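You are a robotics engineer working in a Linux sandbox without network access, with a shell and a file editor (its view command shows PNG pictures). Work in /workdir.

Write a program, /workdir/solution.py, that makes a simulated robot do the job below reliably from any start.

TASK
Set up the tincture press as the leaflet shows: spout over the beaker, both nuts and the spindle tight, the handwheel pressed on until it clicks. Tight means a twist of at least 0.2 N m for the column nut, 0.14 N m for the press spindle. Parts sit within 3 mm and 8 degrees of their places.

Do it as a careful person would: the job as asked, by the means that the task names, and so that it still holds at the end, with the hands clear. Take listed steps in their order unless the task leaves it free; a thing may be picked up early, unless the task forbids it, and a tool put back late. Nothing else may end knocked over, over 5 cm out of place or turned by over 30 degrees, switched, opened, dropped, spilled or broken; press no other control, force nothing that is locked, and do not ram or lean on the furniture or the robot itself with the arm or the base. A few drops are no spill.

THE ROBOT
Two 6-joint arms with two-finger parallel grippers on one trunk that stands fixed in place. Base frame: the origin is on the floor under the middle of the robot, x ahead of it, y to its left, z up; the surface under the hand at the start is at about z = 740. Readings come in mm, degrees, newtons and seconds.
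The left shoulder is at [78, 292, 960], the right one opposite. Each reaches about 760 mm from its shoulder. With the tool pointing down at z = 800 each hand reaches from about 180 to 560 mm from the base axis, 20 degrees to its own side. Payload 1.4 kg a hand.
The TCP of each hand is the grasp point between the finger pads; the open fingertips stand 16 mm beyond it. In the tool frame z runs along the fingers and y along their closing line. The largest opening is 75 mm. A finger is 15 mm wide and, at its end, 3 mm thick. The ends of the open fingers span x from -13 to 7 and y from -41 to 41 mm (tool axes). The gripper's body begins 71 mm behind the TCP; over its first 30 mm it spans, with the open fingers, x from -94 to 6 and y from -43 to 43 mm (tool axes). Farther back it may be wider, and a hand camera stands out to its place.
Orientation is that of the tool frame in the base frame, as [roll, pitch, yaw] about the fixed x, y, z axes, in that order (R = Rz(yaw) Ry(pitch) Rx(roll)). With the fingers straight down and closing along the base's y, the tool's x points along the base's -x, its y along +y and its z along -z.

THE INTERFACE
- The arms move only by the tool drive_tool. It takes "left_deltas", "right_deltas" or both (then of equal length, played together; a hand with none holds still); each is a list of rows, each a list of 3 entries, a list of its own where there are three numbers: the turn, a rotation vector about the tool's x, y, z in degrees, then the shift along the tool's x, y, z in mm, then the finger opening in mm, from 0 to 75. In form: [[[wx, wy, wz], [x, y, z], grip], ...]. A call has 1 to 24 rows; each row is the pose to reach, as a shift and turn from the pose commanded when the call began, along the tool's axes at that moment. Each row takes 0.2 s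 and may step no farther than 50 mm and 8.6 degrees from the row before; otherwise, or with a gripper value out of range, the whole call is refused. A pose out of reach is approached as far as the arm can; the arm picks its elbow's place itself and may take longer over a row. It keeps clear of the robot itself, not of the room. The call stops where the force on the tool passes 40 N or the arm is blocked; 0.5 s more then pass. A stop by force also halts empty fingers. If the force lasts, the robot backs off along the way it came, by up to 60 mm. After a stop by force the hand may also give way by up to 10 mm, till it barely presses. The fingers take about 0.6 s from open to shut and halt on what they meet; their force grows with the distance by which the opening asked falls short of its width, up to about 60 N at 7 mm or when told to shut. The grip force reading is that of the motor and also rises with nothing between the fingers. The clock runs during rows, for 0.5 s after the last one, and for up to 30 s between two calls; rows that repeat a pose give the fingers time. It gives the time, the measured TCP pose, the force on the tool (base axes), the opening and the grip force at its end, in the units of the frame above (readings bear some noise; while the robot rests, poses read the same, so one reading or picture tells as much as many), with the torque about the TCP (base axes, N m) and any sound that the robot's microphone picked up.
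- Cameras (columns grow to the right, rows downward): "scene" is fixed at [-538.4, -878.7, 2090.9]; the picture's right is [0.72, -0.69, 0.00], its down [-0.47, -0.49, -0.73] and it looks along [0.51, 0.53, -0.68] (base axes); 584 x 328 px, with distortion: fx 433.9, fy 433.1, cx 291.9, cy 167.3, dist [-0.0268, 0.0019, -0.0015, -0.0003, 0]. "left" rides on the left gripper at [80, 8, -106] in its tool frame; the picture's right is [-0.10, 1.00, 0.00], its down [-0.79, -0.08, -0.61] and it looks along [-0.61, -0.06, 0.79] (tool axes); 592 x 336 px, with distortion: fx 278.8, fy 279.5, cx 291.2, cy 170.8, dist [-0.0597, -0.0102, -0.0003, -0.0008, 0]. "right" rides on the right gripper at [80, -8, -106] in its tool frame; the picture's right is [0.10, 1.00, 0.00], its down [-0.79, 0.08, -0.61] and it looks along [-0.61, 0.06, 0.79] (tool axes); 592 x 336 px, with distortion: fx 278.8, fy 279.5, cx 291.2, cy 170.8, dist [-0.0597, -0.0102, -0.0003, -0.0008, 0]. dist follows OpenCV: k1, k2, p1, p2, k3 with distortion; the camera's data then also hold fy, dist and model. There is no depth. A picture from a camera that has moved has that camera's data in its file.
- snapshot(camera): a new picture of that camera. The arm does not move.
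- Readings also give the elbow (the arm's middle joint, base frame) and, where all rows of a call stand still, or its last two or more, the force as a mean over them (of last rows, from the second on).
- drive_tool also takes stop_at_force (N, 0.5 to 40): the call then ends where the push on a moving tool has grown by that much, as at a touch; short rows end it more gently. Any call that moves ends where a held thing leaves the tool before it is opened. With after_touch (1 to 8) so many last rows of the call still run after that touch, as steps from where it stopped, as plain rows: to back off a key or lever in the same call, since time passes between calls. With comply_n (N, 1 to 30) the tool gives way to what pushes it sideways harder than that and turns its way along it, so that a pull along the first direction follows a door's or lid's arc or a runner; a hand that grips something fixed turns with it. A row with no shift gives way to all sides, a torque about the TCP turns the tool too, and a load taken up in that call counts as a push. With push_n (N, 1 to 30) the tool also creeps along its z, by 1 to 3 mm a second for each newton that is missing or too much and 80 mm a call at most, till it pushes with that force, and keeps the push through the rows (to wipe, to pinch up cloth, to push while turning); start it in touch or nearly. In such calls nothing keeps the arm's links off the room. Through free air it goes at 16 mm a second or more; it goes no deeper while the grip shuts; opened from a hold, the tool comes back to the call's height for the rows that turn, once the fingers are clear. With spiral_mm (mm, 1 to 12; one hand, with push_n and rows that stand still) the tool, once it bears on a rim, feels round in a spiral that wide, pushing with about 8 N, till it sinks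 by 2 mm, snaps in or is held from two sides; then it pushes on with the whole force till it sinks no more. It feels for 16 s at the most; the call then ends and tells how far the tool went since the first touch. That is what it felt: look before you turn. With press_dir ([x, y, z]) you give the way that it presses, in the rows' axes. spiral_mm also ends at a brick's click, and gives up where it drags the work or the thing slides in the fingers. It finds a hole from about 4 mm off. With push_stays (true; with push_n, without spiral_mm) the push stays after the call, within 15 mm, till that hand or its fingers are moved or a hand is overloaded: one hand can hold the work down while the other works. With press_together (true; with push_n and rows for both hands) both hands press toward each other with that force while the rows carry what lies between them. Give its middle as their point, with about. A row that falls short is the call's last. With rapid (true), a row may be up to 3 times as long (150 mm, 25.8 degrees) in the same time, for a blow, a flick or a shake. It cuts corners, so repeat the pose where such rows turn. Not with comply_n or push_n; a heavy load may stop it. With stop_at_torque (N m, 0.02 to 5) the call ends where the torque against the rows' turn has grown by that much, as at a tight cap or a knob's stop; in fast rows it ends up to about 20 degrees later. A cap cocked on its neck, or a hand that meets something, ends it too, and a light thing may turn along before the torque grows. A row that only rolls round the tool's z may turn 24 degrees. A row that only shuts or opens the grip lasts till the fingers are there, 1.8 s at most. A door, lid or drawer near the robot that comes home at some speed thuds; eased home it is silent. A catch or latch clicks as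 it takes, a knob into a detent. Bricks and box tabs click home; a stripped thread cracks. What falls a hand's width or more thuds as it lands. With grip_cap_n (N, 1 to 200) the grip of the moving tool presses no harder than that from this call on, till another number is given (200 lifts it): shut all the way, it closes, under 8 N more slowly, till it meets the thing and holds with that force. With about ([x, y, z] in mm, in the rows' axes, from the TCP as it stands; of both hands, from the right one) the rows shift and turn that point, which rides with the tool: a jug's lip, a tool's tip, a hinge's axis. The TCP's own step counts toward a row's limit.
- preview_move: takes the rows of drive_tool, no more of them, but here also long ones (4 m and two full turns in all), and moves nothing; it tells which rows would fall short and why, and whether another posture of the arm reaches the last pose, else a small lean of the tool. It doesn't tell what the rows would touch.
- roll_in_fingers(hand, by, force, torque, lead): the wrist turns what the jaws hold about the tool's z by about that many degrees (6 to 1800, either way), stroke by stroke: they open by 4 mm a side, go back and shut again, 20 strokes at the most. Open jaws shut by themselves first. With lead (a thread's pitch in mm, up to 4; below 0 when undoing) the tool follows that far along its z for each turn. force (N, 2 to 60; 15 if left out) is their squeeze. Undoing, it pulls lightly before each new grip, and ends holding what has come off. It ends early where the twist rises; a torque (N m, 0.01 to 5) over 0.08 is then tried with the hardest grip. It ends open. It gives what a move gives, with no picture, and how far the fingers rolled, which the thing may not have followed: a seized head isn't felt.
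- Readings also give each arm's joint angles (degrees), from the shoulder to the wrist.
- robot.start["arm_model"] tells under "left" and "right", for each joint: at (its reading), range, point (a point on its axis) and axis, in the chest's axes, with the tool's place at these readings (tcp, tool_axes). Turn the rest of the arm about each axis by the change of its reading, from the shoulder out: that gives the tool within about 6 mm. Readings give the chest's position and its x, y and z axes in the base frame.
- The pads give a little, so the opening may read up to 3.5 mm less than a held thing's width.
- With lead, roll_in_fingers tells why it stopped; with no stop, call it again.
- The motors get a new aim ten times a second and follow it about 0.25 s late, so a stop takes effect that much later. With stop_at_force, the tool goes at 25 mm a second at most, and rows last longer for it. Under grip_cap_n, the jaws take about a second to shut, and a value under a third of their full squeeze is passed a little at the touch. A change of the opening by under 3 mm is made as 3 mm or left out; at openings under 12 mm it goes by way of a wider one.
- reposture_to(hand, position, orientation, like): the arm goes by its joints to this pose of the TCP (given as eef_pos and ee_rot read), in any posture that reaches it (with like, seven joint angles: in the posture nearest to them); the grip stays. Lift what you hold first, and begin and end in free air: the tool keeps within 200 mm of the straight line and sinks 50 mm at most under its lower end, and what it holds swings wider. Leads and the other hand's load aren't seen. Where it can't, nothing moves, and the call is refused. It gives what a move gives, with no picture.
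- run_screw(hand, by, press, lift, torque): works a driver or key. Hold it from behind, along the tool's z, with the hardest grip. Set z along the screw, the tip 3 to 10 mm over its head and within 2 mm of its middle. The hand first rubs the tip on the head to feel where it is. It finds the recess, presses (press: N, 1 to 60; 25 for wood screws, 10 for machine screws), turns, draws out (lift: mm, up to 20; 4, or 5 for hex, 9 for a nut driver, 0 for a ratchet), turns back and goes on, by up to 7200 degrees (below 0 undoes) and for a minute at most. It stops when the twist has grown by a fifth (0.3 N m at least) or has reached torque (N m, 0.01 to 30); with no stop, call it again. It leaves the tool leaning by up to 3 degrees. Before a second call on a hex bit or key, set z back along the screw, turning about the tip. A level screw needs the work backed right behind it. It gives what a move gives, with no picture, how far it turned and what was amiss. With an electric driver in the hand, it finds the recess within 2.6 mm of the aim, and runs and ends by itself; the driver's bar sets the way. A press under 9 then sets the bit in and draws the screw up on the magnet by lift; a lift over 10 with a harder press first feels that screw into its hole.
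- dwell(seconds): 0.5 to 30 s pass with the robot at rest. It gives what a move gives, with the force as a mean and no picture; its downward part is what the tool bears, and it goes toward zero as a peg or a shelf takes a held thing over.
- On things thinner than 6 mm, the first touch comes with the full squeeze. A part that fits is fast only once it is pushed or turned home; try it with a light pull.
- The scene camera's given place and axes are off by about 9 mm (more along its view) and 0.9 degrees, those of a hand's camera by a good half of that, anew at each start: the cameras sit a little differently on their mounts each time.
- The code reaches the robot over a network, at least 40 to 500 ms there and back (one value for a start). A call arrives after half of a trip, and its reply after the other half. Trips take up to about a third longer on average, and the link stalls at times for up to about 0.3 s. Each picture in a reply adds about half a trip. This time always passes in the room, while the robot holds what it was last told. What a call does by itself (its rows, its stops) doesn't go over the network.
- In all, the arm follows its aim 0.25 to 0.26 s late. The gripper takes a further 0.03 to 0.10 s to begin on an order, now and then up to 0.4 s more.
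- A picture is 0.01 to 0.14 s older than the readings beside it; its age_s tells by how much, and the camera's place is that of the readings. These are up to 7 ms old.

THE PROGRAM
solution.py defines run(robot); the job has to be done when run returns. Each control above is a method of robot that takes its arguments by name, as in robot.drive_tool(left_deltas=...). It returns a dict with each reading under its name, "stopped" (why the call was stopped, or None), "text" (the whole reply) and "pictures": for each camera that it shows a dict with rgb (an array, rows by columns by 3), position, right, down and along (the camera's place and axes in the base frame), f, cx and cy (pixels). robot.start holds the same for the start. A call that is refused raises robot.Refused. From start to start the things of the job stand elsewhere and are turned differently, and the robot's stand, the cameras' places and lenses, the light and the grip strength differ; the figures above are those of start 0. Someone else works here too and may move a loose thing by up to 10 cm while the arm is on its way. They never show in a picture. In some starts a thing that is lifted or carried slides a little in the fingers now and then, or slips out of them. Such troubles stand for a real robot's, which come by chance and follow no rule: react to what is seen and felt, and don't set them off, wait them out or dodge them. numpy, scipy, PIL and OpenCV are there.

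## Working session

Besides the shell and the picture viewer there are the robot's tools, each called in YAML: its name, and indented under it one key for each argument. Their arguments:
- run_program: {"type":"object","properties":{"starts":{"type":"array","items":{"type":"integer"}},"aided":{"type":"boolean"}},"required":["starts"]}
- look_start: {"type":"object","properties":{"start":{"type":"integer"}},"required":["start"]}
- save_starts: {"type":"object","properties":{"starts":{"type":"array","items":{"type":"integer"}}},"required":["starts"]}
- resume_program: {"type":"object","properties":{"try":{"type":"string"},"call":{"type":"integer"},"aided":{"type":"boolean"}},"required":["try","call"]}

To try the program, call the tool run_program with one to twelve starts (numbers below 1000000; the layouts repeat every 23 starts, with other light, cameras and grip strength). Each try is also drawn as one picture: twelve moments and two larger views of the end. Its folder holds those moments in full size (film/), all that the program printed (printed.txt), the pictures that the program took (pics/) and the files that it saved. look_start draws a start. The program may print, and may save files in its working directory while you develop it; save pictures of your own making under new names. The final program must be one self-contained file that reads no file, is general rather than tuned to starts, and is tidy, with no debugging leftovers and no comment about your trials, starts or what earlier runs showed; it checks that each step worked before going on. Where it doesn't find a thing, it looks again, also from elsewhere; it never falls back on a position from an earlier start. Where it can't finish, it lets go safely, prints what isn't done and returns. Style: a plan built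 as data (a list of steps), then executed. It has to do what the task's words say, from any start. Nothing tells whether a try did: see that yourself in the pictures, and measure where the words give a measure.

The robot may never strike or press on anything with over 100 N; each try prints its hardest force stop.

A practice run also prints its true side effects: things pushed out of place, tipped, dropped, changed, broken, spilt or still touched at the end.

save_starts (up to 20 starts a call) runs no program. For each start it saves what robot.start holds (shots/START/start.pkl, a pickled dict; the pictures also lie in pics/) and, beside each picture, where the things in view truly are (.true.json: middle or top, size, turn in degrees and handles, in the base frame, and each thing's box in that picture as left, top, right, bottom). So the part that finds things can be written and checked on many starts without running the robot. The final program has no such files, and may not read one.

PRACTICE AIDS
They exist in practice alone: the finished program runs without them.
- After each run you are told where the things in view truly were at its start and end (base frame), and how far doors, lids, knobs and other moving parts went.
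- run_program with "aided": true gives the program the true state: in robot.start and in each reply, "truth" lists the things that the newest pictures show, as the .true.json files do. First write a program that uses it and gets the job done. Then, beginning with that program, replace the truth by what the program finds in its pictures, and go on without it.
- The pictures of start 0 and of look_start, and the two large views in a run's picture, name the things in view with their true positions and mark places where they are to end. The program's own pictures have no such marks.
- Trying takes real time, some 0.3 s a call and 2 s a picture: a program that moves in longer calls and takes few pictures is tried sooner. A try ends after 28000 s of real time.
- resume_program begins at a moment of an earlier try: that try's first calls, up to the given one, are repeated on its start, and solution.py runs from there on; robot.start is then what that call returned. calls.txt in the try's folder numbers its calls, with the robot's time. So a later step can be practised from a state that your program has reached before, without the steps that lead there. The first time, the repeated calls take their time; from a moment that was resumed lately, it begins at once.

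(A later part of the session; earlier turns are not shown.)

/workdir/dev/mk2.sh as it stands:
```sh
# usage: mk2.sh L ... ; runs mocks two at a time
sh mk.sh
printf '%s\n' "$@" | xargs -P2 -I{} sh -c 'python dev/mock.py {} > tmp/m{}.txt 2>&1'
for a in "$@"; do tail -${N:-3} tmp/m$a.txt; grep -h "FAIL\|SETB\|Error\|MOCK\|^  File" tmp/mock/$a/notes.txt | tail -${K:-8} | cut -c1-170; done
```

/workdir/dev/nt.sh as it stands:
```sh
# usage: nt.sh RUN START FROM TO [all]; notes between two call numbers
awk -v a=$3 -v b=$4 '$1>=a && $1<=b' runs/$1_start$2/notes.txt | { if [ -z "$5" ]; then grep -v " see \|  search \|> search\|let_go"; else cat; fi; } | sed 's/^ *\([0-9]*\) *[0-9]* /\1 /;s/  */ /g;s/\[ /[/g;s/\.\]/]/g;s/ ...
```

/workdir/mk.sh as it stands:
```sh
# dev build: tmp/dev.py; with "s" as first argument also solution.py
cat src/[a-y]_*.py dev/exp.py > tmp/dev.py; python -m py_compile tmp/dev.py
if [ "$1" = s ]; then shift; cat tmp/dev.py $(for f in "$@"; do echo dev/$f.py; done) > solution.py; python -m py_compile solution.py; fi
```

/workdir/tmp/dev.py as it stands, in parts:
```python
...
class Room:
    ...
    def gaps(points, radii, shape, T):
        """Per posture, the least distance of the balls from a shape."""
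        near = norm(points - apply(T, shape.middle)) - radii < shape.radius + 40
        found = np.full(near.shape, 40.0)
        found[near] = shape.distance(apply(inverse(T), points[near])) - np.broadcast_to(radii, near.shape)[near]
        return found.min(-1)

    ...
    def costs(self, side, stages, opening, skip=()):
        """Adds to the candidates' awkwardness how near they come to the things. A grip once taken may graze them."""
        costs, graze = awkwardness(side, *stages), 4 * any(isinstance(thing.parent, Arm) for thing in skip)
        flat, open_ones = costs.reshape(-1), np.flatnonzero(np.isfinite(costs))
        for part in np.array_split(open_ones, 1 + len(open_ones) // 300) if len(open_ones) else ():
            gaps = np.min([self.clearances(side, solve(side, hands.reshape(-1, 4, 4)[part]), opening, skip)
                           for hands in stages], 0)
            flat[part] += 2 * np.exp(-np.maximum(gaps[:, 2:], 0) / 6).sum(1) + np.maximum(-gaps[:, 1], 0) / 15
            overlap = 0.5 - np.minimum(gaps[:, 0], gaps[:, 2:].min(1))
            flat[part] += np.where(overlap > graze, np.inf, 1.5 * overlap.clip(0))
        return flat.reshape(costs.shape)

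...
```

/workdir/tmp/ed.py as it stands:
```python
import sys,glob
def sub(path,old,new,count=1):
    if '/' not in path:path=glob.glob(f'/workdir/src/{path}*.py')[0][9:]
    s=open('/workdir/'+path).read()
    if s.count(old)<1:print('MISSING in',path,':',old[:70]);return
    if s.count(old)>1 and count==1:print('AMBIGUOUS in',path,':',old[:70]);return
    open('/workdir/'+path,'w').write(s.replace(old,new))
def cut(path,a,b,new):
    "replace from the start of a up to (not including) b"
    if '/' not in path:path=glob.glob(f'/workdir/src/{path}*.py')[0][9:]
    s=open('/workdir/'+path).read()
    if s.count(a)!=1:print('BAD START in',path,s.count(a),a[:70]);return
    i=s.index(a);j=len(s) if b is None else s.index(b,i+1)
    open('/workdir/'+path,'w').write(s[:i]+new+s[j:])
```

```bash
cd /workdir; sed -n 110,160p src/g_*.py; grep -h "> survey" runs/020_start*/notes.txt | grep -o "beaker s[0-9.]* e\[[^]]*\]"
```

```text
    marks = [next(k for k, (_, _, first) in enumerate(seen)
                  if first.kind == thing.kind and norm(first.middle - thing.middle) < together) for _, _, thing in seen]
    firsts, marks = np.unique(marks, return_inverse=True)
    places = np.array([seen[k][2].middle for k in firsts])
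    arms = list(dict.fromkeys(view.arm for view in views))
    roots = [np.linalg.cholesky(offset_prior(arm.side)) for arm in arms]

    def misses(x):
        for arm, root, error in zip(arms, roots, x[:12].reshape(2, 6)):
            arm.offset = root @ error
        points = (places + np.c_[x[12:].reshape(-1, 2), np.zeros(len(places))])[marks]
        shown = {view: view.pixels(points) for view in views}
        return np.array([shown[view][k] for k, (_, view, _) in enumerate(seen)]) - pixels

    x = np.zeros(12 + 2 * len(places))
    for doubt in (40, 15, 5, 3):
        weights = 0.5 / np.hypot(1, norm(misses(x)) / doubt) ** 2
        x = least_squares(lambda x: np.r_[(misses(x) * weights[:, None]).ravel(), x[:12], x[12:] / 200], x).x
    misses(x)
    for arm in arms:
        belief.reset(arm, 0.2 * offset_prior(arm.side))


def pick_out(belief, views, thing, allowed):
    """Looks for a part among the allowed cells. Where one place stands out, puts it there; else lists the likely ones."""
    others, facing = [other for other in belief.things if other is not thing], thing.pose[:3, 0]
    for other in others:
        if other.parent is None:
            allowed = allowed & (apart_from(other.skin) > 6)
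    before, found = belief.saved(thing), []
    for score, T in sightings(views, thing.kind, allowed, others)[:3]:
        if score > 0.03 and not any(norm(entry[1] - Thing(thing.kind, T).middle) < 40 for entry in found):
            alike = likenesses(thing.kind, T)
            belief.put(thing, None, alike[(alike[:, :3, 0] @ facing).argmax()], doubt_on_table(thing.kind, 6))
            weights = np.array([len(view.outline(thing, others)[0]) / norm(view.camera()[:3, 3] - thing.middle) ** 3
                                for view in views])
            order = np.argsort(-weights)[:4]
            supports = [belief.match(views[k], thing, 0.4) for k in order]
            if thing.kind == "pan":
                belief.find_spout([views[k] for k in order], thing, 180, bearing(facing) - yaw_of(thing.pose))
                supports = [belief.match(views[k], thing, 0.4) for k in order]
            thing.support = supports @ weights[order] / (weights[order].sum() + 1e-12)
            found.append((score * thing.support ** 2, thing.middle, belief.saved(thing), score * thing.support))
            belief.restore(before)
    found.sort(key=lambda entry: -entry[0])
    least, lead = (0.085, 2.5) if len(views) < 13 else (0.04, 1.6)
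    if found and found[0][3] > least and (thing.kind == "nut" or all(found[0][0] > lead * rival[0] for rival in found[1:])):
        belief.restore(found[0][2])
        return True, []
    return False, [entry[1] for entry in found]
beaker s0.44 e[2 0 0]
beaker s0.47 e[-4  1  0]
beaker s0.51 e[ 4 -4  0]
beaker s0.51 e[-1 -5  0]
beaker s0.59 e[  2 -11   0]
beaker s0.39 e[-4  2  0]
beaker s0.56 e[ 1 -6  0]
beaker s0.57 e[  3 -11   0]
beaker s0.57 e[ 3 -4  0]
beaker s0.45 e[2 2 0]
beaker s0.36 e[-1 -2  0]
beaker s0.48 e[ 9 -2  0]
```

```bash
cd /workdir/tmp; cat > e17.py <<'E'
from ed import *
sub('f_','overlap = 0.5 - np.minimum(gaps[:, 0], gaps[:, 2:].min(1))','overlap = 0.5 - np.minimum(gaps[:, 0] + 2 * graze, gaps[:, 2:].min(1))')
E
python e17.py; cd ..; sh mk.sh s; cp -r src old/src_021; (N=1 K=3 nice -n 19 sh dev/mk2.sh 0 1 2 3 4 5 6 8 9 10 11 12 13 14 15 16 17 18 19 21 22 > tmp/all.txt 2>&1 &)
```

```text
(no output)
```

run_program:
  starts: [6,8,12,13,14,15,26,30,32,34,41,43]
  aided: true

```text
start 6: the program ran to its end; ended at 780 s after 385 calls; force stops 0; side effects: none; picture: runs/021_start6/film.png
truly, at the start (base frame, mm): press base middle [456.0, -224.0, 842.0], turned -92.0 degrees; small beaker middle [319.0, -277.0, 760.0], turned 102.0 degrees; drip pan middle [288.0, -17.0, 751.0], turned -2.0 degrees; drain plate middle [390.0, -24.0, 745.0], turned 71.0 degrees; press basket middle [311.0, -125.0, 775.0], turned -125.0 degrees; herb bundle middle [431.0, 301.0, 764.0], turned -116.0 degrees; press piston middle [484.0, 94.0, 755.0], turned 105.0 degrees; pressure block middle [230.0, -182.0, 752.0], turned 180.0 degrees; crossbar middle [643.0, -544.0, 751.0], turned 157.0 degrees; column nut middle [589.0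, -201.0, 747.0], turned -50.0 degrees; column nut middle [581.0, -285.0, 747.0], turned 37.0 degrees; press spindle middle [288.0, -357.0, 751.0], turned -139.0 degrees; handwheel middle [334.0, -458.0, 749.0], turned 54.0 degrees; screw rest middle [438.0, -550.0, 757.0], turned -90.0 degrees
truly, at the end (base frame, mm): press base middle [456.0, -224.0, 842.0], turned -92.0 degrees; small beaker middle [409.0, -222.0, 780.0], turned 32.0 degrees; drip pan middle [465.0, -224.0, 813.0], turned -93.0 degrees; press basket middle [478.0, -224.0, 840.0], turned -113.0 degrees; herb bundle middle [480.0, -225.0, 839.0], turned -172.0 degrees; press piston middle [484.0, 94.0, 755.0], turned 105.0 degrees; pressure block middle [230.0, -182.0, 752.0], turned 180.0 degrees; crossbar middle [643.0, -544.0, 751.0], turned 157.0 degrees; column nut middle [589.0, -201.0, 747.0], turned -50.0 degrees; column nut middle [581.0, -285.0, 747.0], turned 37.0 degrees; press spindle middle [288.0, -357.0, 751.0], turned -139.0 degrees; handwheel middle [334.0, -458.0, 749.0], turned 54.0 degrees; screw rest middle [438.0, -550.0, 757.0], turned -90.0 degrees
Not done: put the herb bundle in the basket; put the piston in the basket; set the pressure block on the piston; lay the crossbar on the columns; tighten the first column nut; tighten the second column nut; screw the spindle in tight; press the handwheel on until it clicks

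start 8: the program ran to its end; ended at 1957 s after 917 calls; force stops 0; side effects: none; picture: runs/021_start8/film.png
truly, at the start (base frame, mm): press base middle [483.0, -76.0, 842.0], turned -169.0 degrees; small beaker middle [265.0, -365.0, 760.0], turned -138.0 degrees; drip pan middle [399.0, 174.0, 751.0], turned 89.0 degrees; drain plate middle [355.0, 294.0, 745.0], turned 87.0 degrees; press basket middle [536.0, 345.0, 775.0], turned -160.0 degrees; herb bundle middle [284.0, -114.0, 764.0], turned 66.0 degrees; press piston middle [537.0, 152.0, 755.0], turned -118.0 degrees; pressure block middle [296.0, 88.0, 752.0], turned -105.0 degrees; crossbar middle [589.0, -502.0, 751.0], turned 36.0 degrees; column nut middle [355.0, -543.0, 747.0], turned -129.0 degrees; column nut middle [597.0, -246.0, 747.0], turned 3.0 degrees; press spindle middle [329.0, -289.0, 751.0], turned 19.0 degrees; handwheel middle [526.0, -252.0, 749.0], turned 74.0 degrees; screw rest middle [438.0, -450.0, 757.0], turned -90.0 degrees; leaflet middle [751.0, -132.0, 873.0], turned -94.0 degrees
truly, at the end (base frame, mm): press base middle [395.0, -102.0, 842.0], turned -173.0 degrees; small beaker middle [389.0, -56.0, 780.0], turned 26.0 degrees; drip pan middle [396.0, -111.0, 813.0], turned -174.0 degrees; press basket middle [399.0, -124.0, 840.0], turned 108.0 degrees; press piston middle [398.0, -124.0, 878.0], turned 159.0 degrees; pressure block middle [398.0, -125.0, 895.0], turned 165.0 degrees; crossbar middle [398.0, -124.0, 929.0], turned 7.0 degrees; column nut middle [469.0, -114.0, 943.0], turned -19.0 degrees; column nut middle [327.0, -133.0, 943.0], turned 36.0 degrees; press spindle middle [398.0, -124.0, 946.0], turned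 -119.0 degrees; handwheel middle [398.0, -124.0, 985.0], turned 96.0 degrees; screw rest middle [438.0, -450.0, 757.0], turned -90.0 degrees
The press is set up.

start 12: the program ran to its end; ended at 903 s after 482 calls; force stops 0; side effects: none; picture: runs/021_start12/film.png
truly, at the start (base frame, mm): press base middle [573.0, -32.0, 842.0], turned 88.0 degrees; small beaker middle [352.0, -413.0, 760.0], turned -69.0 degrees; drip pan middle [389.0, -9.0, 751.0], turned -117.0 degrees; drain plate middle [397.0, 118.0, 745.0], turned 15.0 degrees; press basket middle [377.0, 353.0, 775.0], turned -174.0 degrees; herb bundle middle [481.0, 128.0, 764.0], turned -10.0 degrees; press piston middle [677.0, 216.0, 755.0], turned 4.0 degrees; pressure block middle [495.0, 344.0, 752.0], turned 3.0 degrees; crossbar middle [607.0, -290.0, 751.0], turned -89.0 degrees; column nut middle [427.0, -479.0, 747.0], turned -91.0 degrees; column nut middle [538.0, -239.0, 747.0], turned -46.0 degrees; press spindle middle [378.0, -121.0, 751.0], turned 170.0 degrees; handwheel middle [409.0, -223.0, 749.0], turned 25.0 degrees; screw rest middle [488.0, -400.0, 757.0], turned -90.0 degrees
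truly, at the end (base frame, mm): press base middle [460.0, 75.0, 842.0], turned 121.0 degrees; small beaker middle [500.0, 98.0, 780.0], turned 105.0 degrees; drip pan middle [451.0, 70.0, 813.0], turned 120.0 degrees; drain plate middle [440.0, 65.0, 810.0], turned 40.0 degrees; press basket middle [439.0, 65.0, 840.0], turned 129.0 degrees; herb bundle middle [395.0, -63.0, 765.0], turned -54.0 degrees; press piston middle [677.0, 216.0, 755.0], turned 4.0 degrees; pressure block middle [495.0, 344.0, 752.0], turned 3.0 degrees; crossbar middle [607.0, -290.0, 751.0], turned -89.0 degrees; column nut middle [427.0, -479.0, 747.0], turned -91.0 degrees; column nut middle [538.0, -239.0, 747.0], turned -46.0 degrees; press spindle middle [378.0, -121.0, 751.0], turned 170.0 degrees; handwheel middle [409.0, -223.0, 749.0], turned 25.0 degrees; screw rest middle [488.0, -400.0, 757.0], turned -90.0 degrees
Not done: put the herb bundle in the basket; put the piston in the basket; set the pressure block on the piston; lay the crossbar on the columns; tighten the first column nut; tighten the second column nut; screw the spindle in tight; press the handwheel on until it clicks

start 13: the program ran to its end; ended at 2258 s after 944 calls; force stops 0; side effects: none; picture: runs/021_start13/film.png
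truly, at the start (base frame, mm): press base middle [411.0, -191.0, 842.0], turned 167.0 degrees; small beaker middle [244.0, -167.0, 760.0], turned -49.0 degrees; drip pan middle [279.0, 30.0, 751.0], turned 14.0 degrees; drain plate middle [361.0, 210.0, 745.0], turned 10.0 degrees; press basket middle [475.0, 147.0, 775.0], turned 142.0 degrees; herb bundle middle [579.0, 172.0, 764.0], turned 86.0 degrees; press piston middle [632.0, 88.0, 755.0], turned -73.0 degrees; pressure block middle [573.0, -78.0, 752.0], turned 72.0 degrees; crossbar middle [471.0, -354.0, 751.0], turned 178.0 degrees; column nut middle [581.0, -210.0, 747.0], turned 166.0 degrees; column nut middle [248.0, -410.0, 747.0], turned 1.0 degrees; press spindle middle [313.0, -334.0, 751.0], turned -22.0 degrees; handwheel middle [316.0, -566.0, 749.0], turned -92.0 degrees; screw rest middle [438.0, -550.0, 757.0], turned -90.0 degrees
truly, at the end (base frame, mm): press base middle [382.0, -70.0, 842.0], turned 180.0 degrees; small beaker middle [382.0, -25.0, 780.0], turned 117.0 degrees; drip pan middle [382.0, -80.0, 813.0], turned -179.0 degrees; press basket middle [380.0, -92.0, 840.0], turned -158.0 degrees; press piston middle [381.0, -92.0, 878.0], turned -131.0 degrees; pressure block middle [381.0, -92.0, 894.0], turned 49.0 degrees; crossbar middle [381.0, -93.0, 929.0], turned 180.0 degrees; column nut middle [310.0, -92.0, 943.0], turned -138.0 degrees; column nut middle [454.0, -93.0, 943.0], turned 145.0 degrees; press spindle middle [381.0, -93.0, 946.0], turned 180.0 degrees; handwheel middle [381.0, -93.0, 985.0], turned -4.0 degrees; screw rest middle [438.0, -550.0, 757.0], turned -90.0 degrees
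The press is set up.

start 14: the program ran to its end; ended at 2515 s after 986 calls; force stops 0; side effects: none; picture: runs/021_start14/film.png
truly, at the start (base frame, mm): press base middle [527.0, 39.0, 842.0], turned -124.0 degrees; small beaker middle [410.0, -248.0, 760.0], turned 136.0 degrees; drip pan middle [390.0, 437.0, 751.0], turned -169.0 degrees; drain plate middle [350.0, -41.0, 745.0], turned 23.0 degrees; press basket middle [664.0, 403.0, 775.0], turned 160.0 degrees; herb bundle middle [348.0, 214.0, 764.0], turned -136.0 degrees; press piston middle [573.0, 385.0, 755.0], turned 29.0 degrees; pressure block middle [520.0, 256.0, 752.0], turned 11.0 degrees; crossbar middle [452.0, -144.0, 751.0], turned -12.0 degrees; column nut middle [320.0, -143.0, 747.0], turned 141.0 degrees; column nut middle [573.0, -117.0, 747.0], turned -86.0 degrees; press spindle middle [408.0, -427.0, 751.0], turned -26.0 degrees; handwheel middle [325.0, -301.0, 749.0], turned 60.0 degrees; screw rest middle [488.0, -300.0, 757.0], turned -90.0 degrees
truly, at the end (base frame, mm): press base middle [401.0, -108.0, 842.0], turned -96.0 degrees; small beaker middle [355.0, -103.0, 780.0], turned 129.0 degrees; drip pan middle [411.0, -109.0, 813.0], turned -97.0 degrees; press basket middle [422.0, -110.0, 840.0], turned 145.0 degrees; press piston middle [422.0, -110.0, 878.0], turned -8.0 degrees; pressure block middle [422.0, -110.0, 895.0], turned -70.0 degrees; crossbar middle [423.0, -110.0, 929.0], turned 84.0 degrees; column nut middle [431.0, -38.0, 943.0], turned -153.0 degrees; column nut middle [416.0, -182.0, 943.0], turned -94.0 degrees; press spindle middle [423.0, -110.0, 946.0], turned -128.0 degrees; handwheel middle [423.0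, -110.0, 985.0], turned 37.0 degrees; screw rest middle [488.0, -300.0, 757.0], turned -90.0 degrees; cleaning cloth middle [483.0, -692.0, 921.0], its own corners [[413.0, -614.0, 913.0], [409.0, -624.0, 919.0], [394.0, -632.0, 922.0], [418.0, -613.0, 929.0]], 27% lying open
The press is set up.

start 15: the program ran to its end; ended at 697 s after 280 calls; force stops 0; side effects: none; picture: runs/021_start15/film.png
truly, at the start (base frame, mm): press base middle [556.0, -10.0, 842.0], turned -90.0 degrees; small beaker middle [377.0, -379.0, 760.0], turned -68.0 degrees; drip pan middle [590.0, 187.0, 751.0], turned 122.0 degrees; drain plate middle [724.0, 310.0, 745.0], turned -144.0 degrees; press basket middle [395.0, 404.0, 775.0], turned 44.0 degrees; herb bundle middle [355.0, 204.0, 764.0], turned -119.0 degrees; press piston middle [541.0, 472.0, 755.0], turned -179.0 degrees; pressure block middle [419.0, 28.0, 752.0], turned 104.0 degrees; crossbar middle [686.0, -5.0, 751.0], turned 89.0 degrees; column nut middle [458.0, -322.0, 747.0], turned -58.0 degrees; column nut middle [376.0, -92.0, 747.0], turned -155.0 degrees; press spindle middle [544.0, -227.0, 751.0], turned -30.0 degrees; handwheel middle [401.0, -195.0, 749.0], turned 12.0 degrees; screw rest middle [538.0, -350.0, 757.0], turned -90.0 degrees; cleaning cloth middle [533.0, -742.0, 921.0], its own corners [[463.0, -664.0, 913.0], [459.0, -674.0, 919.0], [444.0, -682.0, 922.0], [468.0, -663.0, 929.0]], 27% lying open
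truly, at the end (base frame, mm): press base middle [459.0, 60.0, 842.0], turned -52.0 degrees; small beaker middle [423.0, 32.0, 780.0], turned 8.0 degrees; drip pan middle [395.0, 56.0, 797.0], turned -145.0 degrees; press basket middle [395.0, 404.0, 775.0], turned 44.0 degrees; herb bundle middle [355.0, 204.0, 764.0], turned -119.0 degrees; press piston middle [541.0, 472.0, 755.0], turned -179.0 degrees; pressure block middle [372.0, 299.0, 752.0], turned 44.0 degrees; crossbar middle [686.0, -5.0, 751.0], turned 89.0 degrees; column nut middle [458.0, -322.0, 747.0], turned -58.0 degrees; column nut middle [376.0, -92.0, 747.0], turned -155.0 degrees; press spindle middle [544.0, -227.0, 751.0], turned -30.0 degrees; handwheel middle [401.0, -195.0, 749.0], turned 12.0 degrees; screw rest middle [538.0, -350.0, 757.0], turned -90.0 degrees
Not done: lay the drain plate on the pan's pin; stand the basket round the plate; put the herb bundle in the basket; put the piston in the basket; set the pressure block on the piston; lay the crossbar on the columns; tighten the first column nut; tighten the second column nut; screw the spindle in tight; press the handwheel on until it clicks

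start 26: the program ran to its end; ended at 1807 s after 855 calls; force stops 0; side effects: none; picture: runs/021_start26/film.png
truly, at the start (base frame, mm): press base middle [547.0, 18.0, 842.0], turned 20.0 degrees; small beaker middle [651.0, -156.0, 760.0], turned -12.0 degrees; drip pan middle [316.0, 167.0, 751.0], turned 162.0 degrees; drain plate middle [304.0, -59.0, 745.0], turned -176.0 degrees; press basket middle [534.0, 318.0, 775.0], turned 159.0 degrees; herb bundle middle [617.0, 270.0, 764.0], turned -10.0 degrees; press piston middle [348.0, 337.0, 755.0], turned 60.0 degrees; pressure block middle [512.0, 226.0, 752.0], turned 28.0 degrees; crossbar middle [689.0, -333.0, 751.0], turned 56.0 degrees; column nut middle [519.0, -170.0, 747.0], turned -107.0 degrees; column nut middle [372.0, -65.0, 747.0], turned 80.0 degrees; press spindle middle [400.0, -153.0, 751.0], turned 163.0 degrees; handwheel middle [313.0, -307.0, 749.0], turned -81.0 degrees; screw rest middle [488.0, -350.0, 757.0], turned -90.0 degrees
truly, at the end (base frame, mm): press base middle [406.0, 117.0, 842.0], turned 0.0 degrees; small beaker middle [406.0, 71.0, 780.0], turned 61.0 degrees; drip pan middle [406.0, 127.0, 813.0], turned 2.0 degrees; press basket middle [405.0, 138.0, 840.0], turned 174.0 degrees; press piston middle [405.0, 138.0, 878.0], turned 33.0 degrees; pressure block middle [404.0, 137.0, 894.0], turned 11.0 degrees; crossbar middle [406.0, 139.0, 929.0], turned 0.0 degrees; column nut middle [334.0, 140.0, 943.0], turned -46.0 degrees; column nut middle [478.0, 139.0, 943.0], turned 80.0 degrees; press spindle middle [339.0, -165.0, 751.0], turned 163.0 degrees; handwheel middle [313.0, -307.0, 749.0], turned -81.0 degrees; screw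 rest middle [488.0, -350.0, 757.0], turned -90.0 degrees
Not done: screw the spindle in tight; press the handwheel on until it clicks

start 30: the program ran to its end; ended at 2970 s after 1262 calls; force stops 0; side effects: none; picture: runs/021_start30/film.png
truly, at the start (base frame, mm): press base middle [431.0, -457.0, 842.0], turned 43.0 degrees; small beaker middle [407.0, -268.0, 760.0], turned 124.0 degrees; drip pan middle [694.0, -313.0, 751.0], turned -39.0 degrees; drain plate middle [764.0, -200.0, 745.0], turned 55.0 degrees; press basket middle [637.0, -213.0, 775.0], turned 130.0 degrees; herb bundle middle [534.0, -302.0, 764.0], turned -48.0 degrees; press piston middle [450.0, -91.0, 755.0], turned -17.0 degrees; pressure block middle [554.0, -194.0, 752.0], turned 45.0 degrees; crossbar middle [240.0, -749.0, 751.0], turned 40.0 degrees; column nut middle [491.0, -582.0, 747.0], turned 86.0 degrees; column nut middle [285.0, -526.0, 747.0], turned -108.0 degrees; press spindle middle [425.0, -632.0, 751.0], turned -136.0 degrees; handwheel middle [259.0, -362.0, 749.0], turned -36.0 degrees; screw rest middle [168.0, -663.0, 757.0], turned -135.0 degrees
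truly, at the end (base frame, mm): press base middle [426.0, -248.0, 842.0], turned 59.0 degrees; small beaker middle [465.0, -272.0, 780.0], turned -172.0 degrees; drip pan middle [418.0, -243.0, 813.0], turned 60.0 degrees; press basket middle [406.0, -237.0, 840.0], turned 15.0 degrees; press piston middle [407.0, -237.0, 878.0], turned -90.0 degrees; pressure block middle [406.0, -237.0, 894.0], turned 1.0 degrees; crossbar middle [407.0, -237.0, 929.0], turned -121.0 degrees; column nut middle [370.0, -298.0, 943.0], turned 87.0 degrees; column nut middle [445.0, -175.0, 943.0], turned 8.0 degrees; press spindle middle [407.0, -237.0, 946.0], turned -145.0 degrees; handwheel middle [407.0, -237.0, 985.0], turned -149.0 degrees; screw rest middle [168.0, -663.0, 757.0], turned -135.0 degrees
The press is set up.

start 32: the program ran to its end; ended at 2454 s after 1134 calls; force stops 1, the hardest at 51 N; side effects: none; picture: runs/021_start32/film.png
truly, at the start (base frame, mm): press base middle [535.0, -46.0, 842.0], turned 4.0 degrees; small beaker middle [394.0, -415.0, 760.0], turned 147.0 degrees; drip pan middle [539.0, 172.0, 751.0], turned -155.0 degrees; drain plate middle [312.0, 409.0, 745.0], turned -147.0 degrees; press basket middle [510.0, 473.0, 775.0], turned 13.0 degrees; herb bundle middle [432.0, 228.0, 764.0], turned 174.0 degrees; press piston middle [685.0, 271.0, 755.0], turned -4.0 degrees; pressure block middle [302.0, 208.0, 752.0], turned -46.0 degrees; crossbar middle [607.0, -455.0, 751.0], turned -103.0 degrees; column nut middle [519.0, -435.0, 747.0], turned 58.0 degrees; column nut middle [303.0, -368.0, 747.0], turned 60.0 degrees; press spindle middle [340.0, -232.0, 751.0], turned 84.0 degrees; handwheel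 middle [337.0, -30.0, 749.0], turned 162.0 degrees; screw rest middle [488.0, -350.0, 757.0], turned -90.0 degrees
truly, at the end (base frame, mm): press base middle [381.0, 19.0, 842.0], turned -3.0 degrees; small beaker middle [378.0, -27.0, 780.0], turned -105.0 degrees; drip pan middle [381.0, 29.0, 813.0], turned -4.0 degrees; press basket middle [380.0, 41.0, 840.0], turned 1.0 degrees; press piston middle [381.0, 41.0, 878.0], turned -100.0 degrees; pressure block middle [381.0, 41.0, 895.0], turned -47.0 degrees; crossbar middle [382.0, 41.0, 929.0], turned 177.0 degrees; column nut middle [454.0, 37.0, 943.0], turned -114.0 degrees; column nut middle [310.0, 45.0, 943.0], turned -160.0 degrees; press spindle middle [382.0, 41.0, 946.0], turned -78.0 degrees; handwheel middle [382.0, 41.0, 985.0], turned -52.0 degrees; screw rest middle [488.0, -350.0, 757.0], turned -90.0 degrees
The press is set up.

start 34: the program ran to its end; ended at 2869 s after 1192 calls; force stops 0; side effects: none; picture: runs/021_start34/film.png
truly, at the start (base frame, mm): press base middle [408.0, -182.0, 842.0], turned 89.0 degrees; small beaker middle [343.0, -454.0, 760.0], turned -3.0 degrees; drip pan middle [582.0, 44.0, 751.0], turned -99.0 degrees; drain plate middle [413.0, 131.0, 745.0], turned 91.0 degrees; press basket middle [409.0, 241.0, 775.0], turned -102.0 degrees; herb bundle middle [505.0, 148.0, 764.0], turned -7.0 degrees; press piston middle [694.0, 183.0, 755.0], turned 78.0 degrees; pressure block middle [489.0, -8.0, 752.0], turned -180.0 degrees; crossbar middle [540.0, -347.0, 751.0], turned 104.0 degrees; column nut middle [575.0, -206.0, 747.0], turned 123.0 degrees; column nut middle [287.0, -152.0, 747.0], turned 85.0 degrees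; press spindle middle [710.0, -406.0, 751.0], turned 59.0 degrees; handwheel middle [448.0, -606.0, 749.0], turned -143.0 degrees; screw rest middle [488.0, -500.0, 757.0], turned -90.0 degrees
truly, at the end (base frame, mm): press base middle [381.0, -118.0, 842.0], turned 63.0 degrees; small beaker middle [421.0, -138.0, 780.0], turned 73.0 degrees; drip pan middle [371.0, -114.0, 813.0], turned 62.0 degrees; press basket middle [360.0, -109.0, 840.0], turned 133.0 degrees; press piston middle [361.0, -108.0, 878.0], turned 30.0 degrees; pressure block middle [360.0, -108.0, 895.0], turned -143.0 degrees; crossbar middle [361.0, -108.0, 929.0], turned -117.0 degrees; column nut middle [393.0, -44.0, 943.0], turned 171.0 degrees; column nut middle [329.0, -173.0, 943.0], turned 41.0 degrees; press spindle middle [361.0, -108.0, 946.0], turned 75.0 degrees; handwheel middle [361.0, -108.0, 985.0], turned -40.0 degrees; screw rest middle [488.0, -500.0, 757.0], turned -90.0 degrees
The press is set up.

start 41: the program ran to its end; ended at 1863 s after 1220 calls; force stops 0; side effects: none; picture: runs/021_start41/film.png
truly, at the start (base frame, mm): press base middle [470.0, -56.0, 842.0], turned -90.0 degrees; small beaker middle [692.0, -378.0, 760.0], turned 67.0 degrees; drip pan middle [342.0, 190.0, 751.0], turned 174.0 degrees; drain plate middle [753.0, 312.0, 745.0], turned 130.0 degrees; press basket middle [566.0, 238.0, 775.0], turned -114.0 degrees; herb bundle middle [534.0, 107.0, 764.0], turned 106.0 degrees; press piston middle [340.0, 353.0, 755.0], turned 84.0 degrees; pressure block middle [465.0, 242.0, 752.0], turned -19.0 degrees; crossbar middle [562.0, -325.0, 751.0], turned -83.0 degrees; column nut middle [661.0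, -15.0, 747.0], turned 84.0 degrees; column nut middle [339.0, -40.0, 747.0], turned -86.0 degrees; press spindle middle [714.0, -291.0, 751.0], turned -34.0 degrees; handwheel middle [437.0, -496.0, 749.0], turned 91.0 degrees; screw rest middle [488.0, -400.0, 757.0], turned -90.0 degrees
truly, at the end (base frame, mm): press base middle [431.0, 5.0, 842.0], turned -60.0 degrees; small beaker middle [391.0, -18.0, 780.0], turned 119.0 degrees; drip pan middle [440.0, 11.0, 813.0], turned -61.0 degrees; press basket middle [448.0, 21.0, 840.0], turned -175.0 degrees; herb bundle middle [448.0, 22.0, 845.0], turned 107.0 degrees; press piston middle [402.0, 342.0, 755.0], turned 130.0 degrees; pressure block middle [465.0, 242.0, 752.0], turned -19.0 degrees; crossbar middle [562.0, -325.0, 751.0], turned -83.0 degrees; column nut middle [661.0, -15.0, 747.0], turned 84.0 degrees; column nut middle [386.0, -319.0, 747.0], turned -101.0 degrees; press spindle middle [714.0, -291.0, 751.0], turned -34.0 degrees; handwheel middle [437.0, -496.0, 749.0], turned 91.0 degrees; screw rest middle [488.0, -400.0, 757.0], turned -90.0 degrees
Not done: put the piston in the basket; set the pressure block on the piston; lay the crossbar on the columns; tighten the first column nut; tighten the second column nut; screw the spindle in tight; press the handwheel on until it clicks

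start 43: the program ran to its end; ended at 484 s after 292 calls; force stops 0; side effects: none; picture: runs/021_start43/film.png
truly, at the start (base frame, mm): press base middle [506.0, 140.0, 842.0], turned -90.0 degrees; small beaker middle [319.0, 192.0, 760.0], turned 154.0 degrees; drip pan middle [561.0, 331.0, 751.0], turned -163.0 degrees; drain plate middle [389.0, 136.0, 745.0], turned 0.0 degrees; press basket middle [549.0, 453.0, 775.0], turned 14.0 degrees; herb bundle middle [553.0, 554.0, 764.0], turned 128.0 degrees; press piston middle [371.0, 265.0, 755.0], turned -6.0 degrees; pressure block middle [305.0, 53.0, 752.0], turned -76.0 degrees; crossbar middle [731.0, -165.0, 751.0], turned 4.0 degrees; column nut middle [622.0, -5.0, 747.0], turned -114.0 degrees; column nut middle [388.0, 34.0, 747.0], turned -114.0 degrees; press spindle middle [624.0, 97.0, 751.0], turned 134.0 degrees; handwheel middle [380.0, -186.0, 749.0], turned 68.0 degrees; screw rest middle [488.0, -200.0, 757.0], turned -90.0 degrees
truly, at the end (base frame, mm): press base middle [508.0, 139.0, 842.0], turned -91.0 degrees; small beaker middle [462.0, 140.0, 780.0], turned -155.0 degrees; drip pan middle [517.0, 134.0, 816.0], turned -102.0 degrees; drain plate middle [536.0, 137.0, 818.0], turned -29.0 degrees; press basket middle [549.0, 453.0, 775.0], turned 14.0 degrees; herb bundle middle [553.0, 554.0, 764.0], turned 128.0 degrees; press piston middle [371.0, 265.0, 755.0], turned -6.0 degrees; pressure block middle [305.0, 53.0, 752.0], turned -76.0 degrees; crossbar middle [731.0, -165.0, 751.0], turned 4.0 degrees; column nut middle [622.0, -5.0, 747.0], turned -114.0 degrees; column nut middle [388.0, 34.0, 747.0], turned -114.0 degrees; press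 spindle middle [624.0, 97.0, 751.0], turned 134.0 degrees; handwheel middle [380.0, -186.0, 749.0], turned 68.0 degrees; cleaning cloth middle [483.0, -592.0, 921.0], its own corners [[413.0, -514.0, 913.0], [409.0, -524.0, 919.0], [394.0, -532.0, 922.0], [418.0, -513.0, 929.0]], 27% lying open; screw rest middle [488.0, -200.0, 757.0], turned -90.0 degrees
Not done: lay the drain plate on the pan's pin; stand the basket round the plate; put the herb bundle in the basket; put the piston in the basket; set the pressure block on the piston; lay the crossbar on the columns; tighten the first column nut; tighten the second column nut; screw the spindle in tight; press the handwheel on until it clicks
```

```bash
cd /workdir; grep -v "^ " tmp/all.txt | cut -c1-120 | head -30; for s in 6 8 12 13 14 15 26 30 32 34 41 43; do echo "== $s"; grep -h "SETBACK\|FAILED\|Traceback" runs/021_start$s/notes.txt | sed 's/^ *\([0-9]*\) *[0-9]* */\1 /;s/SETBACK //' | tr -d "'" | cut -c1-130 | head -9; done
```

```text
L0 t 1693 calls 751 pics 257 cpu 224 not home: [] 
L1 t 1728 calls 801 pics 283 cpu 182 not home: [] 
L2 t 1753 calls 827 pics 284 cpu 159 not home: [] 
L3 t 1784 calls 840 pics 289 cpu 192 not home: [] 
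L4 t 1794 calls 835 pics 290 cpu 184 not home: [] 
L5 t 1703 calls 793 pics 277 cpu 161 not home: [] 
L6 t 1449 calls 673 pics 232 cpu 82 not home: [] 
L8 t 1536 calls 742 pics 261 cpu 102 not home: [] 
L9 t 1665 calls 782 pics 269 cpu 141 not home: [] 
L10 t 1700 calls 783 pics 273 cpu 171 not home: [] 
L11 t 1774 calls 791 pics 278 cpu 214 not home: [] 
L12 t 1878 calls 872 pics 304 cpu 206 not home: [] 
L13 t 1636 calls 761 pics 266 cpu 152 not home: [] 
L14 t 1786 calls 834 pics 299 cpu 183 not home: [] 
L15 t 1826 calls 864 pics 302 cpu 180 not home: [] 
L16 t 1794 calls 845 pics 281 cpu 152 not home: [] 
L17 t 1745 calls 851 pics 304 cpu 134 not home: [] 
L18 t 1874 calls 851 pics 304 cpu 233 not home: [] 
L19 t 1885 calls 898 pics 314 cpu 190 not home: [] 
L21 t 1715 calls 845 pics 283 cpu 107 not home: [] 
L22 t 1722 calls 843 pics 297 cpu 128 not home: [] 
== 6
69 stopped in row 6 (right hand): the held thing left the tool; the commanded pose is now the measured one [stack, fetch, take, gr
283 the hand did not get to the herb [stack, fetch, take, grasp]
307 the hand did not get to the herb [stack, fetch, take, grasp]
343 stopped in row 8 (right hand): the held thing left the tool; the commanded pose is now the measured one [stack, insert, ease_d
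380 the arms cannot get there [stack, fetch, take, best]
382 the arms cannot get there [stack, fetch, take, best]
384 FAILED 6 herb
== 8
71 something holds the arm back [stack, insert, travel, run, drive]
124 the hand did not get to the pan [stack, fetch, take, grasp]
== 12
344 stopped in row 11 (right hand): the held thing left the tool; the commanded pose is now the measured one [stack, insert, trave
430 the herb is nowhere to be seen [stack, fetch, take, confirm]
475 the herb is nowhere to be seen [stack, fetch, take, confirm]
477 the arms cannot get there [stack, fetch, take, best]
479 the arms cannot get there [stack, fetch, take, best]
481 FAILED 6 herb
== 13
229 the hand did not get to the basket [stack, fetch, take, grasp]
240 the hand did not get to the basket [stack, fetch, take, grasp]
327 the hand did not get to the piston [stack, fetch, take, grasp]
757 the jaws missed the spindle [screw_on, start_thread, fetch, take, grasp]
897 something holds the arm back [press_on, stack, fetch, take, travel, run, drive]
== 14
105 the hand did not get to the pan [stack, fetch, take, grasp]
172 the hand did not get to the plate [stack, fetch, take, grasp]
618 something holds the arm back [screw_on, start_thread, insert, travel, run, drive]
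812 something holds the arm back [screw_on, start_thread, fetch, take, travel, run, drive]
== 15
171 the plate sits askew [stack]
187 the hand did not get to the plate [stack, fetch, take, grasp]
215 the plate could not be taken [stack, fetch, take]
247 the plate could not be taken [stack, fetch, take]
275 the plate could not be taken [stack, fetch, take]
279 FAILED 4 plate
== 26
789 the hand did not get to the spindle [screw_on, start_thread, fetch, take, grasp]
801 the hand did not get to the spindle [screw_on, start_thread, fetch, take, grasp]
821 the hand did not get to the spindle [screw_on, start_thread, fetch, take, grasp]
835 something holds the arm back [screw_on, start_thread, fetch, take, grasp, settle]
850 something holds the arm back [screw_on, start_thread, fetch, take, grasp, settle]
854 FAILED 13 spindle
== 30
128 stopped in row 5 (right hand): the held thing left the tool; the commanded pose is now the measured one [stack, fetch, set_dow
321 the plate sits askew [stack]
336 something holds the arm back [stack, fetch, take, grasp, settle]
462 the basket sits askew [stack]
690 something holds the arm back [place_base, haul, drag, settle]
1216 the hand did not get to the wheel [press_on, stack, fetch, take, grasp]
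== 32
210 the hand did not get to the basket [stack, fetch, take, grasp]
389 something holds the arm back [place_base, haul, put_aside, take, confirm, search, examine, reaches, travel, run, drive]
452 stopped in row 11 (left hand): the force on the tool passed its limit at 51 N (the readings are from after the stop); the comm
481 something holds the arm back [place_base, haul, put_aside, take, confirm, search, examine, reaches, travel, run, drive]
485 FAILED 9 place_base
526 something holds the arm back [stack, fetch, take, free_up, draw_near, haul, drag, poke, settle]
623 the hand did not get to the nut [screw_on, start_thread, fetch, take, grasp]
817 something holds the arm back [screw_on, start_thread, insert, watch, reaches, travel, run, drive]
== 34
291 the pan would not go in [stack, insert]
413 the basket sits askew [stack]
462 stopped in row 6 (left hand): the held thing left the tool; the commanded pose is now the measured one [stack, fetch, take, gr
== 41
148 the hand did not get to the basket [stack, fetch, take, free_up, put_aside, take, grasp]
314 the hand did not get to the herb [stack, fetch, take, grasp]
506 something holds the arm back [stack, insert, touch_down, settle]
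691 the piston would not go in [stack, insert]
876 the piston would not go in [stack, insert]
1054 the piston would not go in [stack, insert]
1208 the piston would not go in [stack, insert]
1219 FAILED 7 piston
== 43
88 the beaker sits askew [stack]
184 the hand did not get to the plate [stack, fetch, take, grasp]
216 the plate sits askew [stack]
241 the plate could not be taken [stack, fetch, take]
263 the hand did not get to the plate [stack, fetch, take, grasp]
287 the plate could not be taken [stack, fetch, take]
291 FAILED 4 plate
```

```bash
cd /workdir; C=200 sh dev/nt.sh 021 15 118 190 all | grep -v "search\|confirm" | head -50; echo; C=200 sh dev/nt.sh 021 43 150 220 all | grep -v "search\|confirm" | head -50
```

```text
118 see l pan s0.77 e[-6 -1 0] z11 t0/0 y-1
121 see l pan s0.70 e[-7 0 1] z47 t1/2 y2
121 > grasp True local[-5.3 36 21.7] open4.6 pitch2 pan s0.70 e[-7 0 1] z47 t1/2 y2
121 insert L pan 0
127 see l r base s0.76 e[-4 -2 1] z102 t0/0 y-0 pan s0.82 e[-5 0 2] z102 t2/3 y0
131 see l r base s0.85 e[-4 -1 1] z102 t0/0 y-0 pan s0.78 e[-6 0 2] z81 t1/2 y1
134 see l r base s0.81 e[-4 -1 1] z102 t0/0 y-0 pan s0.85 e[-6 0 1] z77 t1/2 y1
134 > touch_down rel[-0.2 1 5 ] tilt0.5 yaw-0 pan s0.85 e[-6 0 1] z77 t1/2 y1
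137 see l r base s0.80 e[-5 -1 1] z102 t0/0 y-0 pan s0.72 e[-6 0 0] z73 t1/0 y0
137 > ease_down True rel[-1.3 0 -0.1] tilt1.1 yaw-1 pan s0.72 e[-6 0 0] z73 t1/0 y0 lag[-0 1 0.5 -0.6 0.3 -0.1]
137 > insert reach468 pitch2
138 let_go L base [471 73 803]p179 .
142 see r l base s0.79 e[-5 -1 1] z102 t0/0 y-0 pan s0.79 e[-6 -1 1] z73 t2/0 y-0
142 > stack rel[-0.7 -0.2 0.4] tilt0.7 yaw0 pan s0.79 e[-6 -1 1] z73 t1/0 y1
142 DONE 3 pan
142 STEP 4 lay the drain plate on the pan's pin
142 take plate .
145 see l
145 grasp L plate [-6 0 20]p45
147 see l plate s0.68 e[-1 2 0] z5 t0/0
150 see l plate s0.78 e[-1 2 0] z5 t0/0
153 see l plate s0.86 e[-1 3 3] z45 t1/1
153 > grasp True local[7.7 -0.8 17.7] open50.9 pitch44 plate s0.86 e[-1 3 3] z45 t1/1
153 insert L plate 90.0
157 see l r base s0.84 e[-5 -1 1] z102 t0/0 y-0 pan s0.76 e[-6 -1 1] z73 t1/0 y1 plate s0.91 e[-3 0 -1] z109 t1/1
160 see l r base s0.89 e[-5 -1 1] z102 t0/0 y-0 pan s0.58 e[-6 -1 1] z73 t1/0 y1 plate s0.89 e[-3 0 -1] z91 t1/1
163 see l r base s0.90 e[-5 0 1] z102 t0/0 y-0 pan s0.53 e[-6 -1 1] z73 t1/0 y1 plate s0.96 e[-3 0 -1] z82 t0/1
163 > touch_down rel[-0.5 -0.9 10.2] tilt0.4 yaw90 plate s0.96 e[-3 0 -1] z82 t0/1
166 see l r base s0.88 e[-5 0 1] z102 t0/0 y-0 pan s0.61 e[-6 -1 1] z73 t1/0 y1 plate s0.92 e[-3 1 -1] z77 t1/0
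166 > ease_down True rel[-0.9 -3.2 5 ] tilt0.9 yaw90 plate s0.92 e[-3 1 -1] z77 t1/0 lag[-0.1 1.2 0.6 -0 -0.8 -0.2]
166 > insert reach467 pitch44
167 let_go L base [468 71 807]p179 .
171 see r l base s0.82 e[-4 0 1] z102 t0/0 y-0 pan s0.87 e[-6 0 1] z73 t1/0 y-0 plate s0.80 e[-3 1 -2] z75 t3/13
171 SETBACK the plate sits askew ['stack']
171 recover
177 take plate .
182 see l base s0.69 e[-5 0 1] z102 t0/0 y-0 plate s0.41 e[-4 1 -2] z75 t3/13
182 grasp L plate [2 1 19]p0
184 see l plate s0.40 e[-4 1 -2] z75 t3/13
187 see l plate s0.47 e[-6 2 -2] z76 t2/13
187 SETBACK the hand did not get to the plate ['stack', 'fetch', 'take', 'grasp']
187 recover

152 see l r base s0.71 e[2 -1 1] z102 t0/0 y0 pan s0.67 e[3 0 0] z78 t1/2 y2
152 > ease_down False rel[0.2 -2.1 4.5] tilt0.6 yaw0 pan s0.67 e[3 0 0] z78 t1/2 y2 lag[-0.1 1.5 0.9 0.2 -0.6 -0.2]
156 see l r base s0.73 e[2 -1 1] z102 t0/0 y0 pan s0.73 e[4 0 1] z82 t1/1 y2
159 see l r base s0.74 e[2 -1 1] z102 t0/0 y0 pan s0.71 e[3 0 1] z82 t0/2 y2
162 see l r base s0.76 e[2 -1 1] z102 t0/0 y0 pan s0.74 e[4 0 0] z84 t0/2 y2
165 see l r base s0.77 e[2 -1 1] z102 t0/0 y0 pan s0.67 e[4 0 0] z86 t1/3 y2
168 see l r base s0.72 e[2 -1 1] z102 t0/0 y0 pan s0.70 e[4 0 0] z78 t0/2 y2
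168 > touch_down rel[-0.3 0.8 4.7] tilt0.3 yaw-0 pan s0.70 e[4 0 0] z78 t0/2 y2
171 see l r base s0.80 e[2 -1 1] z102 t0/0 y0 pan s0.65 e[4 0 0] z75 t1/2 y1
171 > ease_down True rel[-1.2 0.7 1.7] tilt0.6 yaw0 pan s0.65 e[4 0 0] z75 t1/2 y1 lag[0 1.3 0.5 1.3 -0.6 -0.5]
171 > insert reach497 pitch35
172 let_go L base [531 141 805]p179 .
176 see r l base s0.87 e[2 -1 1] z102 t0/0 y0 pan s0.83 e[2 -2 0] z73 t2/0 y0
176 > stack rel[0.6 -0.1 0.7] tilt0.3 yaw-2 pan s0.83 e[2 -2 1] z73 t0/0 y-0
176 DONE 3 pan
176 STEP 4 lay the drain plate on the pan's pin
176 take plate .
179 see l
179 grasp L plate [-4 0 21]p20
181 see l plate s0.60 e[1 -2 0] z5 t0/0
184 see l plate s0.55 e[0 -2 0] z5 t0/0
184 SETBACK the hand did not get to the plate ['stack', 'fetch', 'take', 'grasp']
184 recover
188 take plate .
190 see l
190 grasp L plate [-4 -1 21]p15
192 see l plate s0.57 e[0 -2 0] z5 t0/0
195 see l plate s0.52 e[0 -2 0] z5 t0/0
198 see l plate s0.65 e[1 -1 0] z52 t2/0
198 > grasp True local[0.7 -0.7 20.5] open51.5 pitch15 plate s0.65 e[1 -1 0] z52 t2/0
198 insert L plate 90.0
202 see l r base s0.85 e[2 -1 1] z102 t0/0 y0 pan s0.62 e[2 -1 0] z73 t1/0 y0 plate s0.63 e[2 -1 -1] z110 t1/3
205 see l r base s0.91 e[2 -1 1] z102 t0/0 y0 pan s0.67 e[2 -1 0] z73 t1/0 y-0 plate s0.75 e[2 -2 -1] z92 t1/3
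208 see l r base s0.85 e[2 -1 1] z102 t0/0 y0 pan s0.68 e[2 -1 0] z73 t0/0 y0 plate s0.57 e[3 -2 -1] z79 t0/2
208 > touch_down rel[-0.2 -1.2 7.3] tilt0.2 yaw90 plate s0.57 e[3 -2 -1] z79 t0/2
211 see l r base s0.85 e[2 -1 1] z102 t0/0 y0 pan s0.71 e[2 -1 0] z73 t0/0 y0 plate s0.67 e[2 -1 -1] z76 t0/2
211 > ease_down True rel[-0.5 -2 4.2] tilt0.2 yaw90 plate s0.67 e[2 -1 -1] z76 t0/2 lag[-0 1.1 0.5 0.1 -0 -0.1]
211 > insert reach494 pitch16
212 let_go L base [528 139 806]p180 .
216 see r l base s0.90 e[2 -1 1] z102 t0/0 y0 pan s0.65 e[2 -2 0] z73 t0/0 y-1 plate s0.45 e[6 -1 -6] z75 t5/13
216 SETBACK the plate sits askew ['stack']
216 recover
220 take plate .
```

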